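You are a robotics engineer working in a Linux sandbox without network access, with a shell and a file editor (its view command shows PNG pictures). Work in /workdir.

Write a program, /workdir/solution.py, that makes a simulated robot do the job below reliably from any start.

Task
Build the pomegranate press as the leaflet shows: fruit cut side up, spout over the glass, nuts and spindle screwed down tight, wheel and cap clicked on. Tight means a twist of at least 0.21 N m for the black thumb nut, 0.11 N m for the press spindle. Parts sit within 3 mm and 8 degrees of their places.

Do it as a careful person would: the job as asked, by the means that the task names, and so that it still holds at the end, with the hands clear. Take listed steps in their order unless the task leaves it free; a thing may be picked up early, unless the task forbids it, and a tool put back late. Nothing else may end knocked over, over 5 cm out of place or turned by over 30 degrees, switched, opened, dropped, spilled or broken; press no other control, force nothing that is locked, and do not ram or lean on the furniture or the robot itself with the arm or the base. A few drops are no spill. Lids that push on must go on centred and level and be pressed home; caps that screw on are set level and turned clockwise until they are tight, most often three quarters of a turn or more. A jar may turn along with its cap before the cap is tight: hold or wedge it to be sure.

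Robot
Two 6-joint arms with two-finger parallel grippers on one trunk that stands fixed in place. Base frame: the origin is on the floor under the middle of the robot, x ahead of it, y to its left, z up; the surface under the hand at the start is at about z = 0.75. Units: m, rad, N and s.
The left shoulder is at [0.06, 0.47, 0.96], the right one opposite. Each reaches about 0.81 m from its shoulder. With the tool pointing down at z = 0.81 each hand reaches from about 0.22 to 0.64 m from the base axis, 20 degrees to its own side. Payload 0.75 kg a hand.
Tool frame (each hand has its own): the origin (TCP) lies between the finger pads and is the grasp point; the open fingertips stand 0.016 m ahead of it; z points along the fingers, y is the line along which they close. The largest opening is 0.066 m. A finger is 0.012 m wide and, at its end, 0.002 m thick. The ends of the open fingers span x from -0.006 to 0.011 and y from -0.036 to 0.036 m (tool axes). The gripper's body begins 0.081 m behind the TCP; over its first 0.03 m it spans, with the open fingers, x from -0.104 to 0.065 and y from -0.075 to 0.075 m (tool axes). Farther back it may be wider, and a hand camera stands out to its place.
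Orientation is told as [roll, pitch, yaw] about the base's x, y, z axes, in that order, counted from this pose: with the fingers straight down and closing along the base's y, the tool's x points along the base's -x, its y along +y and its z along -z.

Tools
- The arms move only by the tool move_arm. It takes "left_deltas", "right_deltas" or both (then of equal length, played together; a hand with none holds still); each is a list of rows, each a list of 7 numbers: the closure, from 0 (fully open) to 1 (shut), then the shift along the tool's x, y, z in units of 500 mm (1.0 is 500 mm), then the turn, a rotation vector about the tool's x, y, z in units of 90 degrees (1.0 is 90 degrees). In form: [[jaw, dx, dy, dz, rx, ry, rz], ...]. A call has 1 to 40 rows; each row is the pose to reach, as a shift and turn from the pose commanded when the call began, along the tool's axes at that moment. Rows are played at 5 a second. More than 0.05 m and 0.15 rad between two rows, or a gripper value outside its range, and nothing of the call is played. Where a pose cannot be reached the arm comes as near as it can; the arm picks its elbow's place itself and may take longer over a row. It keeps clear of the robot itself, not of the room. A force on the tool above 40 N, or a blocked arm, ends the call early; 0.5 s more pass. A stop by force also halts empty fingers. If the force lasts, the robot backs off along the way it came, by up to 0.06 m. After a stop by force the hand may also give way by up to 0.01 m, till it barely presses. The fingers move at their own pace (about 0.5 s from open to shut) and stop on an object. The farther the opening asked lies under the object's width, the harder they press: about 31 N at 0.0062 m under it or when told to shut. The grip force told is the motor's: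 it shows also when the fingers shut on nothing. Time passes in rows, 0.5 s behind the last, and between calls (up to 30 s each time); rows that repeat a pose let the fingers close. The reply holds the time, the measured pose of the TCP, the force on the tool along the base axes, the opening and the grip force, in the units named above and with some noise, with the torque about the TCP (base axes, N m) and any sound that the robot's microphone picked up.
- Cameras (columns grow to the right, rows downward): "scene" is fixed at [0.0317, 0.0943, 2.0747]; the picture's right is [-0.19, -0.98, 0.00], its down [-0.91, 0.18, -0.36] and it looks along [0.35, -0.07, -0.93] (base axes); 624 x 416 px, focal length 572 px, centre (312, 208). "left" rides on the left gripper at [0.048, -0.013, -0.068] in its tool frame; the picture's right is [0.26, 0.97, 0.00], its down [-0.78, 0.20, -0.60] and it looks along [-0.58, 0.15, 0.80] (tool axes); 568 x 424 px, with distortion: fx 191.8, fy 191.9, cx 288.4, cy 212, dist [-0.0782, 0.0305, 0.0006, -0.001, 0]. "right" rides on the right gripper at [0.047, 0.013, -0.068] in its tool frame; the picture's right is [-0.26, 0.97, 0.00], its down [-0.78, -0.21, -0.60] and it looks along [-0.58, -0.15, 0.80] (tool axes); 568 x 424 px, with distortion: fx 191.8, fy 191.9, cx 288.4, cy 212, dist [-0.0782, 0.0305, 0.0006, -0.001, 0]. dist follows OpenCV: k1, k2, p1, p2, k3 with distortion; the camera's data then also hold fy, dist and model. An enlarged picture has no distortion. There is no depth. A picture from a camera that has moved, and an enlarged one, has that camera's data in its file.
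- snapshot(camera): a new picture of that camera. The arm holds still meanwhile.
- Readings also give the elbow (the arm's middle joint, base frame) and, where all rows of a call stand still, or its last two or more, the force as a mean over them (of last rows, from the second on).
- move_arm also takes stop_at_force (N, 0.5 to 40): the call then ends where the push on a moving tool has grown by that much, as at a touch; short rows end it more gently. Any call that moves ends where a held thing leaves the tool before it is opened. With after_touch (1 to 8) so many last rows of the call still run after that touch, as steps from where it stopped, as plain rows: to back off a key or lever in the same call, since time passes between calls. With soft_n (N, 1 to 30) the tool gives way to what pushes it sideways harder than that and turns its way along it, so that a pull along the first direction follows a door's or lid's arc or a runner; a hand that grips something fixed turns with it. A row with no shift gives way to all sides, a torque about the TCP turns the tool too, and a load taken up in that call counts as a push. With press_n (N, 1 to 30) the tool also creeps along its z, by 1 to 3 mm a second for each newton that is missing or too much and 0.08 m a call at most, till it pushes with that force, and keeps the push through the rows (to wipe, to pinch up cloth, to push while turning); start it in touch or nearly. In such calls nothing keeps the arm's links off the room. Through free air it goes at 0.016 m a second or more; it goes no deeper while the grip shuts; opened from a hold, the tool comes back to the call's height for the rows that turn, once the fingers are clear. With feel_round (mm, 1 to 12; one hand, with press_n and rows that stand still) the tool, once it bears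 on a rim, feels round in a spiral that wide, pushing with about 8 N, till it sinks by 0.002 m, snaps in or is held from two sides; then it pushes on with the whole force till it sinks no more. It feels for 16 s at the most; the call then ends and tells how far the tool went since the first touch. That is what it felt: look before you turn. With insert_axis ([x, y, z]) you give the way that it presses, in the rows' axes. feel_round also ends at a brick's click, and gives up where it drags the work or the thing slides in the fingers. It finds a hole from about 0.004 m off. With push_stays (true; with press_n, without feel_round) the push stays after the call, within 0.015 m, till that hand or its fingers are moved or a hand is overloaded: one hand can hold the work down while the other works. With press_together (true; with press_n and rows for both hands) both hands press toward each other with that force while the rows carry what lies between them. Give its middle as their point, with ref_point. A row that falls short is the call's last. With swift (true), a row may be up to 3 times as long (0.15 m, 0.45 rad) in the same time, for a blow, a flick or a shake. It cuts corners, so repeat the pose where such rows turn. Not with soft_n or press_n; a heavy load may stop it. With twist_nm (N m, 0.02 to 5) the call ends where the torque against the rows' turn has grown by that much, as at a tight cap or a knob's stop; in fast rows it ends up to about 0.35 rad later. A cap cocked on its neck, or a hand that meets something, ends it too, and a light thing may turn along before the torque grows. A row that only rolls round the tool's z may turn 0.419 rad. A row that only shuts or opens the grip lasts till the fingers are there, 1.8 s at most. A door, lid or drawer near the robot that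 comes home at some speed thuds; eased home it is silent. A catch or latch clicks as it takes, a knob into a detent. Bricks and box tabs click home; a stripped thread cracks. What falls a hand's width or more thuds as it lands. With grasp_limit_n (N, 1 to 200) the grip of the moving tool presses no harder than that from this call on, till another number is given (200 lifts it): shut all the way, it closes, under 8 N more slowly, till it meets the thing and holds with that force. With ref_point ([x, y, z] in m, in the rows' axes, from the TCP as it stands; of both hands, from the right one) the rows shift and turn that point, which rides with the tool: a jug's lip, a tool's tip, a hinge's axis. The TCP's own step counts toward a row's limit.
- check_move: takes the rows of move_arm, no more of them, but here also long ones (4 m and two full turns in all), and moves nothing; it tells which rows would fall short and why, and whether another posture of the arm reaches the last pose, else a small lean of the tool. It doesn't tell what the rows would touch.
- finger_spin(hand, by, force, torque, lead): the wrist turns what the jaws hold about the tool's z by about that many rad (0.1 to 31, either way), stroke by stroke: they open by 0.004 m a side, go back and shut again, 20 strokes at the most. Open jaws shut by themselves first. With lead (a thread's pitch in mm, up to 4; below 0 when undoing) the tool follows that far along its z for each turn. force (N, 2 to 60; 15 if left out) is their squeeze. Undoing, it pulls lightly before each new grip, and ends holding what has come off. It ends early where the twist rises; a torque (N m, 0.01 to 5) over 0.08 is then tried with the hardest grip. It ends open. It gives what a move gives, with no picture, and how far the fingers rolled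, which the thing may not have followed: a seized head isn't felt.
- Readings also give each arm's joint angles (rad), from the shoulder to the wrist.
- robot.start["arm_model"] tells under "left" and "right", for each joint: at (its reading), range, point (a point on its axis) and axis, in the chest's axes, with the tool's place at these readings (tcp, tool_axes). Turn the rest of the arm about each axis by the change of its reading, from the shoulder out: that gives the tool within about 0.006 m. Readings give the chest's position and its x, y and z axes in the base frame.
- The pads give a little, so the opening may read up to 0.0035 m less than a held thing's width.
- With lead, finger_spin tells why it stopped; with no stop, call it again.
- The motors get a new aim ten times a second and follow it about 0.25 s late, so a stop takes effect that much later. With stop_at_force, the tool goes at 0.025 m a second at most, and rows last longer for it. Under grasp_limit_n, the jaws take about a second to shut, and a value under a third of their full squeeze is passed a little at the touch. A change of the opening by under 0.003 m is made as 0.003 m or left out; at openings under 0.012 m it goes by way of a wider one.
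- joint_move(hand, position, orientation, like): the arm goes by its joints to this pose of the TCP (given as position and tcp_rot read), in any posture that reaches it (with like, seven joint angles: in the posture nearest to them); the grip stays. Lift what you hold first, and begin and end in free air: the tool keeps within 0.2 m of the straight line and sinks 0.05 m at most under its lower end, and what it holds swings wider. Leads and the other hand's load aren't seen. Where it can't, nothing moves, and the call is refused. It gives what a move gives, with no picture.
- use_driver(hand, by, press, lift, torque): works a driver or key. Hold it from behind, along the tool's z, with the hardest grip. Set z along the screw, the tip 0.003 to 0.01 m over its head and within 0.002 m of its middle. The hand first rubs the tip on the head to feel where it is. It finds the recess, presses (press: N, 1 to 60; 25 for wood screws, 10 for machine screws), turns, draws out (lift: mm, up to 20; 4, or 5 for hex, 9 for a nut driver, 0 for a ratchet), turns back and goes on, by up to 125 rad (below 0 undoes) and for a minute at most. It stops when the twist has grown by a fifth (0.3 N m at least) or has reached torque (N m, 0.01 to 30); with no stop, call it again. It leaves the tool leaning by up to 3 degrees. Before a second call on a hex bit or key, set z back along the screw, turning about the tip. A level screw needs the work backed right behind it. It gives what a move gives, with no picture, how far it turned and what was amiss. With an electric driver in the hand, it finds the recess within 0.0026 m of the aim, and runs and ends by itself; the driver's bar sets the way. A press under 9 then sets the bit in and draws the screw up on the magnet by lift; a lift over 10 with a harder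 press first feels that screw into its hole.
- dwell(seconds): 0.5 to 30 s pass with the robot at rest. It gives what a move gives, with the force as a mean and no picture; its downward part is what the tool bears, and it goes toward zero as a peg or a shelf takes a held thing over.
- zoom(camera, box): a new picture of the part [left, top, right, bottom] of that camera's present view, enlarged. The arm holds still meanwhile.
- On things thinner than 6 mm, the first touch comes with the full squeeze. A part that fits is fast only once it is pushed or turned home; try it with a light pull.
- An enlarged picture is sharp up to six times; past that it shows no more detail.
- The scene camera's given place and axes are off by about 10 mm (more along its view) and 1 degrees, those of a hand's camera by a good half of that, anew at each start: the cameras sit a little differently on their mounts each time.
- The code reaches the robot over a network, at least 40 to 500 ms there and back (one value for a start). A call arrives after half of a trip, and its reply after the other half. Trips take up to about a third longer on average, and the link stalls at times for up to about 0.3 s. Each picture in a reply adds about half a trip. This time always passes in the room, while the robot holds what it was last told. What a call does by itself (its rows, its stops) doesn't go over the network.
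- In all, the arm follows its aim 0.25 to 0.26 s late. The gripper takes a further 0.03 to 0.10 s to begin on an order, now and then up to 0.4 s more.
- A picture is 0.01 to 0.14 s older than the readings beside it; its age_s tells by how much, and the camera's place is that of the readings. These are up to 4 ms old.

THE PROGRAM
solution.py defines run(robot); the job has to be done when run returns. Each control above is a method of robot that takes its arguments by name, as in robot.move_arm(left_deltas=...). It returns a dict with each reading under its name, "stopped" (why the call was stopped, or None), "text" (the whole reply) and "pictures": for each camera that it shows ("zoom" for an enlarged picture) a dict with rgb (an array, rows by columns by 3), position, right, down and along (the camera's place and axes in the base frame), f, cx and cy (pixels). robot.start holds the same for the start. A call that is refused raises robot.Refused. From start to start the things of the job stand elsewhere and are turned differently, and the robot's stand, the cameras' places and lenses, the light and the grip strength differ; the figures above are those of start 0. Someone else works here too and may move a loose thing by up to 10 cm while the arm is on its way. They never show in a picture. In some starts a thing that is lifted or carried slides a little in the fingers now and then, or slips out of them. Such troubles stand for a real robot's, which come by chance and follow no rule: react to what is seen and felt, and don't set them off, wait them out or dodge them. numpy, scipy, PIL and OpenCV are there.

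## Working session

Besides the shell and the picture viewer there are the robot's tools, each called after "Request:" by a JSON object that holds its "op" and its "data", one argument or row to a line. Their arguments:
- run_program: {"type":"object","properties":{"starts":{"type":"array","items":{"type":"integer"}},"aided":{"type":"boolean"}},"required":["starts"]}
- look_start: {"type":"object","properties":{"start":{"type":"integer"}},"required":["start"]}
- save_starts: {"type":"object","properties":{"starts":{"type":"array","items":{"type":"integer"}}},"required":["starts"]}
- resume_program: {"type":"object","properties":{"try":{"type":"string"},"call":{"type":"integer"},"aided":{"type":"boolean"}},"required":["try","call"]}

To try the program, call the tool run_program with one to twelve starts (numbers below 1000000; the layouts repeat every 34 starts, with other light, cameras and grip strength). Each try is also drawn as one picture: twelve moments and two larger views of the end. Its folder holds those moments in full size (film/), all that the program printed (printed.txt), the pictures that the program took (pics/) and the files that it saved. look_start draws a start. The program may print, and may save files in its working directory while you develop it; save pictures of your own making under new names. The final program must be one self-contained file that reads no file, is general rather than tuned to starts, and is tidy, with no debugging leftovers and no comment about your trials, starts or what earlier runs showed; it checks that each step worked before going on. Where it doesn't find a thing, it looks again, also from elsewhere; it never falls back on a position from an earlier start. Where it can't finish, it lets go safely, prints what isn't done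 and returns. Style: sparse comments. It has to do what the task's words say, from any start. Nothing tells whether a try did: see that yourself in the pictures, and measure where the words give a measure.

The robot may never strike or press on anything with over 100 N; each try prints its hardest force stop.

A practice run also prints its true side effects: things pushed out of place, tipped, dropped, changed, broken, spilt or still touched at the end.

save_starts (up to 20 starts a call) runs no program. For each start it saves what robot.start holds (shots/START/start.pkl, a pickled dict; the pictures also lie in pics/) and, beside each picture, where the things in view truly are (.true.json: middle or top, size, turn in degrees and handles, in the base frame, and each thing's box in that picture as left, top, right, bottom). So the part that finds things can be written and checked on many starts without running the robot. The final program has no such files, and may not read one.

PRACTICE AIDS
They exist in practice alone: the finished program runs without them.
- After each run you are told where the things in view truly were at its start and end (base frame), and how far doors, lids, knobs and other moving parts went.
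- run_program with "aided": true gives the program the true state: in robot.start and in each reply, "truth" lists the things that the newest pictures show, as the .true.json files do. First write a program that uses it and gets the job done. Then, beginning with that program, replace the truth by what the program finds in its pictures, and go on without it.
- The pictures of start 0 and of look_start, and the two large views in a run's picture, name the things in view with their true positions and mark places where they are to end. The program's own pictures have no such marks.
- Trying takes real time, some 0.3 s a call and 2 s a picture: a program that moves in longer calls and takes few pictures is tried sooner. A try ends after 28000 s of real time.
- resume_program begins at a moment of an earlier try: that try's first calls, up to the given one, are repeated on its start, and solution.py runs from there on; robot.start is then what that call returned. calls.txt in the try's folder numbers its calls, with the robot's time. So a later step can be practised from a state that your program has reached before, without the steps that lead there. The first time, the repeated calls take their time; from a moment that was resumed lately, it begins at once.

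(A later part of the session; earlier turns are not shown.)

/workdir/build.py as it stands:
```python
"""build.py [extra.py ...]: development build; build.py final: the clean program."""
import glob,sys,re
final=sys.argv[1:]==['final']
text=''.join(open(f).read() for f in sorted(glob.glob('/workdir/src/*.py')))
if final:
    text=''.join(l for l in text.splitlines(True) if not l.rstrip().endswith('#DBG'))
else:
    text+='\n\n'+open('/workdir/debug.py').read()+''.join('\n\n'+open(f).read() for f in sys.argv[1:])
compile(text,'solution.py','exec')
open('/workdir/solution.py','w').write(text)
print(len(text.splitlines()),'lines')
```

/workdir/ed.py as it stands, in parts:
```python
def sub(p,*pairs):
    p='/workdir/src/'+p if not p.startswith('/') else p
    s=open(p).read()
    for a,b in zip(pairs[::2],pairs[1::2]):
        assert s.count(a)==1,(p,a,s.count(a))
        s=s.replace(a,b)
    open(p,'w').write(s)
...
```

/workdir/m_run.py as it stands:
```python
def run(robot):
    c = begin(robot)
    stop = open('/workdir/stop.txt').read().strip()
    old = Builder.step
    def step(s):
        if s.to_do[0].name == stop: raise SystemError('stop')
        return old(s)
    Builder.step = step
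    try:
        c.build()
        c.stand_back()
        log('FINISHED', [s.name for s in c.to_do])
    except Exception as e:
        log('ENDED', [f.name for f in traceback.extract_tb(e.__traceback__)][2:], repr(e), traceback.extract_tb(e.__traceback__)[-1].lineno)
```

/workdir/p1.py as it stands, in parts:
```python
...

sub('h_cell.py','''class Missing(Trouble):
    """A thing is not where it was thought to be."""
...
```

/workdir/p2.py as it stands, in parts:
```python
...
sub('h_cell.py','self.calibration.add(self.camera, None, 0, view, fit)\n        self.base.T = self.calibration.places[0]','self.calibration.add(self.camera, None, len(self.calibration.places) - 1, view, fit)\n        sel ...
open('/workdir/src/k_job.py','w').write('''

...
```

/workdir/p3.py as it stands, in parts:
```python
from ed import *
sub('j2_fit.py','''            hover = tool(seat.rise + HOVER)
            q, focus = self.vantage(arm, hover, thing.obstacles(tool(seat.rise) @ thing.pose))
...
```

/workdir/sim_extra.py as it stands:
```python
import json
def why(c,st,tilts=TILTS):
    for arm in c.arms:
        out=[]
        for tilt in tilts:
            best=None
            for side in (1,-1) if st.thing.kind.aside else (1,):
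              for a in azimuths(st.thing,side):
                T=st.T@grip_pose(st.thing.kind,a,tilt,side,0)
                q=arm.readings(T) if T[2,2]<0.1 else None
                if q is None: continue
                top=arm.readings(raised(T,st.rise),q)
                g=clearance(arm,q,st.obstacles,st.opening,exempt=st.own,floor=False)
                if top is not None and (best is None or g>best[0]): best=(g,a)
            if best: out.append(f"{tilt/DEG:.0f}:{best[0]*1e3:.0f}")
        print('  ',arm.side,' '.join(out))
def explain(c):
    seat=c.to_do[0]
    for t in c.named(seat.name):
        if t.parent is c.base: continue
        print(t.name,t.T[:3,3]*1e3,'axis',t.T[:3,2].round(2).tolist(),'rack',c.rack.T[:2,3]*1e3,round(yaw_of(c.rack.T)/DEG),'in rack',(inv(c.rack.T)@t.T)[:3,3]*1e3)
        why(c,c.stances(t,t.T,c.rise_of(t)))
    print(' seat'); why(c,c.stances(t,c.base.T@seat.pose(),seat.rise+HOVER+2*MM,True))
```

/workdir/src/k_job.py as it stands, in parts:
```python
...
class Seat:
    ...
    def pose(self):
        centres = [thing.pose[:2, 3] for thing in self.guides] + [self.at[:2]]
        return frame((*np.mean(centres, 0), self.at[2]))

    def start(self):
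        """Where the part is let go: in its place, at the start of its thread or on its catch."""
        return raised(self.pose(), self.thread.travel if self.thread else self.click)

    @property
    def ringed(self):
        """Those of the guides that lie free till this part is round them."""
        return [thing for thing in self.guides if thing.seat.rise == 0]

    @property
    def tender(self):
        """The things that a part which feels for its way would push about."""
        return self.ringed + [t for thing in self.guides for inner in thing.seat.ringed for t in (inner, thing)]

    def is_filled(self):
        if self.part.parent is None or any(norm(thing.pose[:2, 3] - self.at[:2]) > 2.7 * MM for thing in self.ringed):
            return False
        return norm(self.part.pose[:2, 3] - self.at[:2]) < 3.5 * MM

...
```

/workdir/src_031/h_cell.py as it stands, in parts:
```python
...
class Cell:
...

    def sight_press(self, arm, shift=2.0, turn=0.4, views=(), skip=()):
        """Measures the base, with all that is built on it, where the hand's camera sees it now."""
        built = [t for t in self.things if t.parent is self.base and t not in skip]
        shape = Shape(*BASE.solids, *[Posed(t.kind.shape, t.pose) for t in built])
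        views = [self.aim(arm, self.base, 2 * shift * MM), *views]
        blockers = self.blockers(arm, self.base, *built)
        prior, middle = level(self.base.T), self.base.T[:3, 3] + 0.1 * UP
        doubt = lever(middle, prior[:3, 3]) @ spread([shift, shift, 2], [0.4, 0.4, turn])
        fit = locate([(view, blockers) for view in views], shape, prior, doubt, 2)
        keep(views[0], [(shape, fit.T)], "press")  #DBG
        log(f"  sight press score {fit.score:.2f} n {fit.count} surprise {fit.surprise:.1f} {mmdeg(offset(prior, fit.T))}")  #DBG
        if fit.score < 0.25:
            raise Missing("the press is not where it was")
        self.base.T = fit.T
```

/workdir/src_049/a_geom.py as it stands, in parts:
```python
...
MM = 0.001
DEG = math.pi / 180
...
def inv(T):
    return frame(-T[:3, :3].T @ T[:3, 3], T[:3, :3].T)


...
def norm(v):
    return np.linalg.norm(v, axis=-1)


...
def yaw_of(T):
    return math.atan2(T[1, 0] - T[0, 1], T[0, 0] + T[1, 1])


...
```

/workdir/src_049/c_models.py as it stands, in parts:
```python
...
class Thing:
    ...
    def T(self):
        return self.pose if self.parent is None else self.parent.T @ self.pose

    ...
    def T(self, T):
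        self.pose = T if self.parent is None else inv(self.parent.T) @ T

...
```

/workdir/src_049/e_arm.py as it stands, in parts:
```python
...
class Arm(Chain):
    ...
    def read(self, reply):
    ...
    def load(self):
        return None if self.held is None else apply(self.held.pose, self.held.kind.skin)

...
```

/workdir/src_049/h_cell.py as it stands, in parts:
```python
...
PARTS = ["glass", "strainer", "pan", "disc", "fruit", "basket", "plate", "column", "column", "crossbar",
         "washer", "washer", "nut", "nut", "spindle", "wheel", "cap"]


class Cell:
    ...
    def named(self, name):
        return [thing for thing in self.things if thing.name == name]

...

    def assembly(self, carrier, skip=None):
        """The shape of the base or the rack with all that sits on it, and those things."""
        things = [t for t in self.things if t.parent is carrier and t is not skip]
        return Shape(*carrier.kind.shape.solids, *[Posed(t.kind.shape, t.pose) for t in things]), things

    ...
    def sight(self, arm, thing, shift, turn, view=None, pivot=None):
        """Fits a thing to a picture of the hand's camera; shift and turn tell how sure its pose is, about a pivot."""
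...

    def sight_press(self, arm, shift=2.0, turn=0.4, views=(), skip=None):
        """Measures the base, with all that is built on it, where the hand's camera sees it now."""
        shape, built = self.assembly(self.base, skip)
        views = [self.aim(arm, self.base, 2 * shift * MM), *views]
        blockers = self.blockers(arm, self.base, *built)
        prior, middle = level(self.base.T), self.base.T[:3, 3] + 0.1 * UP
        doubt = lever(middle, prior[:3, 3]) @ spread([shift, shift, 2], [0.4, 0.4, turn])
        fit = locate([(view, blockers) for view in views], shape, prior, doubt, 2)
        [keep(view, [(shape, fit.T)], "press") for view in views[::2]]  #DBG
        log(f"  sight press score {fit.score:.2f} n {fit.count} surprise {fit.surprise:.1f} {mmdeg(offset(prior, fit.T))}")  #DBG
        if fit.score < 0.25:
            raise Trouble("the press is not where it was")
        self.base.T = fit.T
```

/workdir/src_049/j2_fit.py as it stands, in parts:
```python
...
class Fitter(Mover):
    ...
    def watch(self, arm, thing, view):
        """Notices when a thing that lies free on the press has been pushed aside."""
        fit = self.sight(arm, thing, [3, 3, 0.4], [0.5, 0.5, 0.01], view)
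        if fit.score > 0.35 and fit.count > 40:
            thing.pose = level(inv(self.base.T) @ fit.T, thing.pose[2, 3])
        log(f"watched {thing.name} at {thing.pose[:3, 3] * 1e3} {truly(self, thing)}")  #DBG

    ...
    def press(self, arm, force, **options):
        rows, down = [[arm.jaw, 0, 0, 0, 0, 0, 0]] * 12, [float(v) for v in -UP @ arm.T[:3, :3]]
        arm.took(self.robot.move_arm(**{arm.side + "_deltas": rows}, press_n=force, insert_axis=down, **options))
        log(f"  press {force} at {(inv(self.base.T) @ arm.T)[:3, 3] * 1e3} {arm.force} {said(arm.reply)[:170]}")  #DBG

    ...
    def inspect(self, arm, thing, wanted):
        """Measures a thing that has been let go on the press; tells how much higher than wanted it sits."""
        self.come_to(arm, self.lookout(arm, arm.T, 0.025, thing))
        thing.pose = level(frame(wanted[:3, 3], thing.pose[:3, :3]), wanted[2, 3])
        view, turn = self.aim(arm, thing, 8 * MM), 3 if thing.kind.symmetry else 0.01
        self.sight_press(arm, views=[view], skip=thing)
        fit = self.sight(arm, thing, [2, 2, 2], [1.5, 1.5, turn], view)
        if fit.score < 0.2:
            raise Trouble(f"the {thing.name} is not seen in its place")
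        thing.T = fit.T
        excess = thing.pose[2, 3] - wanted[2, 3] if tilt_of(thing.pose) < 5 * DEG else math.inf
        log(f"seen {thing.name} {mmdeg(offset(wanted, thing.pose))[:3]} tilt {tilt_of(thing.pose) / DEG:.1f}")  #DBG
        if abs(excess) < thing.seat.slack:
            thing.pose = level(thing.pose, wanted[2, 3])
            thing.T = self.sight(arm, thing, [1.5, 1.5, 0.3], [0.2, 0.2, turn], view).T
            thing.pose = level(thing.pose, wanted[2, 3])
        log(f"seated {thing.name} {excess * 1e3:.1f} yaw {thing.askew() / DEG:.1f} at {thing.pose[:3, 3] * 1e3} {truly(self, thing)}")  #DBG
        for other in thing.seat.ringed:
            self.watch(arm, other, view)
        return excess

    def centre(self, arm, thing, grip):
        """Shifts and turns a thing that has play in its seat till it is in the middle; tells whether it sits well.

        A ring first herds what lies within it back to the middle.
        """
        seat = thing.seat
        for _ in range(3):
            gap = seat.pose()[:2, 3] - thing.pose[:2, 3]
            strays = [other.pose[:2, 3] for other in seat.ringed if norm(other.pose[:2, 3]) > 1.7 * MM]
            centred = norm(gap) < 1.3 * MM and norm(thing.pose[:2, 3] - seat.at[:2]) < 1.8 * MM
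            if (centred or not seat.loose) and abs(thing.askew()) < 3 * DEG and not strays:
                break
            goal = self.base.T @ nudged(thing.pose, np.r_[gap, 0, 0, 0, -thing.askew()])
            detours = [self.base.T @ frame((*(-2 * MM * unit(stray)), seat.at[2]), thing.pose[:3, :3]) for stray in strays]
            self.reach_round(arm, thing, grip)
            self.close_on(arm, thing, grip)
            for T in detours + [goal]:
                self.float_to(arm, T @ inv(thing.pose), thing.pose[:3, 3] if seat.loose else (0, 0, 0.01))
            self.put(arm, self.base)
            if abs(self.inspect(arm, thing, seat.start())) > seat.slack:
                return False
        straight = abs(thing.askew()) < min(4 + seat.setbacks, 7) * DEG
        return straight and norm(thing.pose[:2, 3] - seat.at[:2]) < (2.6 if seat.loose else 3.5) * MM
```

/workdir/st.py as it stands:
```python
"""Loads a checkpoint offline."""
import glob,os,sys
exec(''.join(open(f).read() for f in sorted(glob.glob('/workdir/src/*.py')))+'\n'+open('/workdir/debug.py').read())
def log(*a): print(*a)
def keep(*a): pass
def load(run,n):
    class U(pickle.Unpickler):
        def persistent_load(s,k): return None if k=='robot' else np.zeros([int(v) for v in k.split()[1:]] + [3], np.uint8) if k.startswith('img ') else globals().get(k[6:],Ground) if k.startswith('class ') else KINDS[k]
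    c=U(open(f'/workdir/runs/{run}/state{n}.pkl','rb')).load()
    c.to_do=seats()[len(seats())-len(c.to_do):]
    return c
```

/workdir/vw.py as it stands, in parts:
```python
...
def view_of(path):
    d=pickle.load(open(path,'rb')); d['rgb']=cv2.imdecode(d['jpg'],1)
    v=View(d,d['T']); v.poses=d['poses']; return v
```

```bash
cd /workdir; export OMP_NUM_THREADS=1 OPENBLAS_NUM_THREADS=1; python - <<'E'
from ed import *
sub('h_cell.py','def assembly(self, carrier, skip=None):','def assembly(self, carrier, skip=()):',
't.parent is carrier and t is not skip]','t.parent is carrier and t not in skip]',
'views=(), skip=None):','views=(), skip=()):',
'''"nut", "nut", "spindle", "wheel", "cap"]
''','''"nut", "nut", "spindle", "wheel", "cap"]
UNFASTENED = set(PARTS[:7])
''')
sub('j2_fit.py','''        self.sight_press(arm, views=[view], skip=thing)
''','''        others = [t for t in self.assembly(self.base, [thing])[1] if {t.name, thing.name} <= UNFASTENED]
        self.sight_press(arm, views=[view], skip=[thing, *others])
''','''        for other in thing.seat.ringed:
            self.watch(arm, other, view)
''','''        for other in others:
            if other in thing.seat.herded or other.name in ("strainer", "pan"):
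                self.watch(arm, other, view if other in thing.seat.herded else None)
''','''        fit = self.sight(arm, thing, [3, 3, 0.4], [0.5, 0.5, 0.01], view)
''','''        play = 1.5 if thing.seat.rise else 3
        fit = self.sight(arm, thing, [play, play, 0.4], [0.3, 0.3, 2 if thing.kind.symmetry else 0.01], view)
''','for other in seat.ringed if norm(other.pose[:2, 3]) > 1.7 * MM]','for other in seat.herded if norm(other.pose[:2, 3]) > 1.7 * MM]',
'A ring first herds what lies within it back to the middle.','It first herds what lies loose within or round it back to the middle.')
sub('k_job.py','''    @property
    def tender(self):''','''    @property
    def herded(self):
        """Those of the guides that stand loose on the axis of the press."""
        return [thing for thing in self.guides if thing.seat.loose and not self.at[:2].any()]

    @property
    def tender(self):''')
E
cat > t_insp2.py <<'E'
exec(open('vw.py').read())
import re
def log(*a): pass
STACK=('pan','disc','fruit','basket','plate')
def one(d):
    lines=open(d+'/log.txt').read().split('\n'); out=[]; pend=[]; kp=k=None
    for i,l in enumerate(lines):
        m=re.match(r'  \[k (\d+)\]',l)
        if m: k=int(m[1])
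        if l.startswith('  sight press'): kp=k
        m=re.match(r'seated (\w+) .* at \[(.*?)\] TRUE \[(.*?)\]',l)
        if m and m[1] in STACK: pend=[(m[1],kp,k)]
        m=re.match(r'=== checkpoint (\d+)',l)
        if m and pend:
            c=load(d.split('/')[-1],int(m[1])); tr={x.split()[0]:x.split()[1:] for x in lines[i+1][6:].split(' | ')}
            name,kp_,kt=pend.pop()
            v0=view_of(glob.glob(f'{d}/k/{kp_:03d}_*.pkl')[0]); v1=view_of(glob.glob(f'{d}/k/{kt:03d}_*.pkl')[0])
            arm=min(c.arms,key=lambda a:norm(a.T[:3,3]-v0.eye)); c.aim=lambda *a:v0
            t=c.named(name)[0]; W=t.T.copy(); built=c.assembly(c.base)[1]
            c.sight_press(arm,views=[v1],skip=built); t.T=W
            for o in built:
                if o is not t and (o.name in('pan','strainer') or (o.name,name) in (('basket','plate'),('fruit','basket'))):
                    f=c.sight(arm,o,[1.5,1.5,.4],[.3,.3,2 if o.kind.symmetry else .01],v1 if o.name in('basket','fruit') else v0)
                    P=inv(c.base.T)@f.T; T=tr[{'fruit':'ha'}.get(o.name,o.name[:2])]
                    out.append((d[-7:],name,o.name,(P[:2,3]-o.seat.at[:2])*1e3-np.array(T[0].split(','),float),yaw_of(P)/DEG-float(T[1][1:]) if o.name=='pan' else 0,round(float(f.score),2),f.count))
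    return out
if __name__=='__main__':
    from multiprocessing import Pool
    R=sum(Pool(2).map(one,sorted(glob.glob('runs/049_start*'))),[])
    for n in ('strainer','pan','fruit','basket'):
        A=[r for r in R if r[2]==n]; G=[r for r in A if r[5]>.35 and r[6]>40]; E=np.array([r[3] for r in G])
        print(n,len(A),len(G),'rms %.2f max %.1f'%(np.sqrt((E**2).sum(1).mean()),norm(E).max()),'yaw %.1f %.1f'%(np.mean([r[4] for r in G]),np.std([r[4] for r in G])))
    for r in R:
        if r[5]>.35 and r[6]>40 and (norm(r[3])>1.3 or abs(r[4])>2): print(r)
E
time python t_insp2.py
```

```text
strainer 60 51 rms 0.69 max 1.5 yaw 0.0 0.0
pan 48 48 rms 0.91 max 1.4 yaw -0.0 0.5
fruit 12 12 rms 0.90 max 1.3 yaw 0.0 0.0
basket 12 12 rms 0.87 max 1.4 yaw 0.0 0.0
('start20', 'fruit', 'pan', array([-0.9, -1. ]), 0.959678248637843, 0.73, 325)
('start28', 'plate', 'basket', array([0.8, 1.1]), 0, 0.67, 592)
('start29', 'disc', 'strainer', array([-0.6, -1.4]), 0, 0.46, 63)
('start29', 'disc', 'pan', array([-0.8, -1.1]), -0.8566509272452669, 0.63, 335)
('start29', 'fruit', 'pan', array([-0.7, -1.1]), 0.17526960038484407, 0.83, 300)
('start29', 'basket', 'pan', array([-0.6, -1.2]), 0.20390148166138292, 0.84, 126)
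('start31', 'plate', 'basket', array([-0. ,  1.4]), 0, 0.66, 598)
real	0m18.105s
user	0m34.422s
sys	0m0.330s
```

```bash
cd /workdir; export OMP_NUM_THREADS=1 OPENBLAS_NUM_THREADS=1; time python sim.py 27 49 21 33 2>&1 | cut -c1-420; python build.py m_run.py; cat stop.txt; df -h /workdir | tail -1
```

```text
27 77s ['[378. -40.] '] ['drag [((0.1), 50, (1.0)), ((0.1), 32, (0.97))]'] discL0 nutR-12 capL-12 glasL0 straL0 panL32 discL-12 fruiL-12 baskL0 platL-12 coluR-32 coluR-22 crosR0 washR-12 washR-12 nutR-12 nutR0 spinR-110 spinL-32 wheeR0 capL-22 V.90 .75 .27 .67 .44 .57 .62 .81 .89 .89 .80 .83 .81 .89 .81 .60 .80
49 84s ['[378. 192.] '] ['drag [((0.1), 32, (1.0)), ((0.16), 60, (0.87))]'] discL0 capL0 glasL-12 straL-22 panL0 discL0 fruiL0 baskL0 platL-12 coluL-22 coluL-32 crosL-22 washL-12 washL-22 nutL-12 nutL-41 spinR110 spinL-60 wheeL-22 capL-12 V.88 .70 .19 .51 .53 .67 .66 .89 .86 .84 .83 .79 .82 .75 .78 .64 .81
21 80s ['[378.  40.] '] ['drag [((0.1), 32, (0.97)), ((0.15), 41, (0.97))]'] nutL0 capR-12 straL0 glasL0 straL0 panL0 discL0 fruiL0 baskL-12 platL0 coluR-41 coluR-22 crosR-22 washR-32 washR-12 nutL0 nutR0 spinR-42 spinR-50 wheeR-22 capR-22 V.90 .71 .19 .53 .53 .64 .57 .86 .89 .84 .73 .83 .89 .82 .77 .63 .80
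33 58s ['[370. -24.] '] ['drag [((0.1), 32, (1.0)), ((0.13), 12, (1.0))]'] straR0 capL0 glasL0 straR0 panL22 discL-12 fruiL-12 baskL0 platL-12 coluR-32 coluR-12 crosR0 washR-22 washR0 nutR-22 nutR-32 spinR-41 wheeR-12 capL-12 V.90 .74 .25 .67 .44 .70 .62 .81 .89 .89 .76 .82 .81 .78 .75 .57 .78
2798 lines
none
/dev/vda        252G  5.0G   77G   7% /
real	2m36.878s
user	4m54.482s
sys	0m1.506s
```

```bash
cd /workdir; cat > t.py <<'E'
import numpy as np,glob
np.set_printoptions(precision=2,suppress=True,linewidth=200)
for d in sorted(glob.glob('runs/049_start*')):
    M=np.loadtxt(d+'/moves.txt'); o=d[-2:]
    for s in (-1,1):
        m=M[(M[:,0]==s)&(M[:,2]==1)&(M[:,1]>5)]
        b,lag,w,aim,q,band,p6=[m[:,4+6*i:10+6*i] for i in range(7)]
        way=np.sign(aim-w); ok=(way*(q-p6)>5e-3)&(np.abs(aim-w)>0.9*band)
        r=np.where(ok,(aim-q)*way/band,np.nan)
        pos=np.nanmedian(np.where(way>0,r,np.nan),0); neg=np.nanmedian(np.where(way<0,r,np.nan),0)
        o+=f' | {(pos+neg)[:5]/2} off {(pos-neg)[1:3]/2} sd {np.nanstd(r,0)[1:3]}'
    print(o)
print(band.mean(0)*1e3)
E
python t.py 2>&1 | grep -v Warn; grep -h '^settle' runs/049_start*/log.txt | python -c "
import sys,numpy as np
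A=np.array([[float(x) for x in l.replace('[',' ').replace(']',' ').split()[1:]] for l in sys.stdin])
print(len(A),np.percentile(np.hypot(A[:,1],A[:,2]),[50,90,99]),np.percentile(A[:,3],[1,10,50,90,99]))"
```

```text
20 | [-0.65  0.24  0.33 -2.01  1.32] off [ 0.07 -0.73] sd [1.08 2.35] | [0.14 0.66 0.09 1.94 1.21] off [-0.24 -0.27] sd [1.05 1.72]
24 | [-0.79  0.4   0.94 -1.94  1.76] off [-0.18 -0.27] sd [0.64 1.51] | [-1.74  0.81  0.52  0.6   2.2 ] off [-0.27 -0.36] sd [0.9 1.4]
27 | [-0.09  0.2   0.44  0.45  1.03] off [ 0.13 -0.37] sd [0.88 1.72] | [-1.82  0.58  0.39  1.96  1.73] off [-0.23 -0.27] sd [0.75 1.36]
28 | [-1.16  0.47  0.42 -1.03  1.75] off [ 0.06 -0.52] sd [0.83 1.59] | [-1.87  0.57  0.31  0.23  1.52] off [-0.35 -0.47] sd [0.84 1.99]
29 | [-0.74  0.37  0.88 -1.26  1.78] off [-0.06 -0.4 ] sd [0.81 1.42] | [-2.08  0.66  0.57 -1.14  1.89] off [-0.18 -0.45] sd [0.62 1.62]
30 | [-0.89  0.36  0.68 -1.33  1.55] off [-0.04 -0.28] sd [0.77 1.48] | [-0.6   0.74  0.56  2.28  2.05] off [-0.2  -0.58] sd [0.86 1.96]
31 | [-1.82  0.42  0.6  -1.32  1.1 ] off [-0.24 -0.48] sd [0.76 1.83] | [-2.3   0.7   0.45  0.39  1.89] off [-0.16 -0.38] sd [0.81 1.86]
32 | [-0.36  0.33  0.58  0.96  1.4 ] off [-0.06 -0.32] sd [0.75 1.43] | [-1.81  0.82  0.59 -3.    1.7 ] off [-0.27 -0.56] sd [0.82 1.68]
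33 | [-0.41  0.51  0.51 -1.62  0.97] off [-0.18 -0.37] sd [0.77 1.39] | [-1.13  0.56  0.51  1.03  1.73] off [-0.08 -0.26] sd [0.73 1.29]
49 | [-0.8   0.19  0.82 -1.92  1.65] off [ 0.24 -0.34] sd [0.83 1.67] | [-1.45  0.62  0.31  1.72  2.38] off [-0.37 -0.36] sd [0.97 2.58]
53 | [-0.68  0.3   0.73 -2.3   1.03] off [-0.05 -0.26] sd [0.9  1.79] | [-0.49  0.6   0.5   1.38  2.05] off [-0.13 -0.55] sd [0.78 1.59]
54 | [-0.63  0.25  0.7  -2.56  1.73] off [ 0.02 -0.5 ] sd [0.89 1.48] | [-1.33  0.7   0.55  1.64  1.52] off [-0.13 -0.29] sd [0.9 2. ]
[ 2.5 12.2  7.3  1.8  2.6  1.5]
1201 [0.58309519 1.17046999 2.1       ] [-2.6 -1.   0.   1.7  6.5]
```

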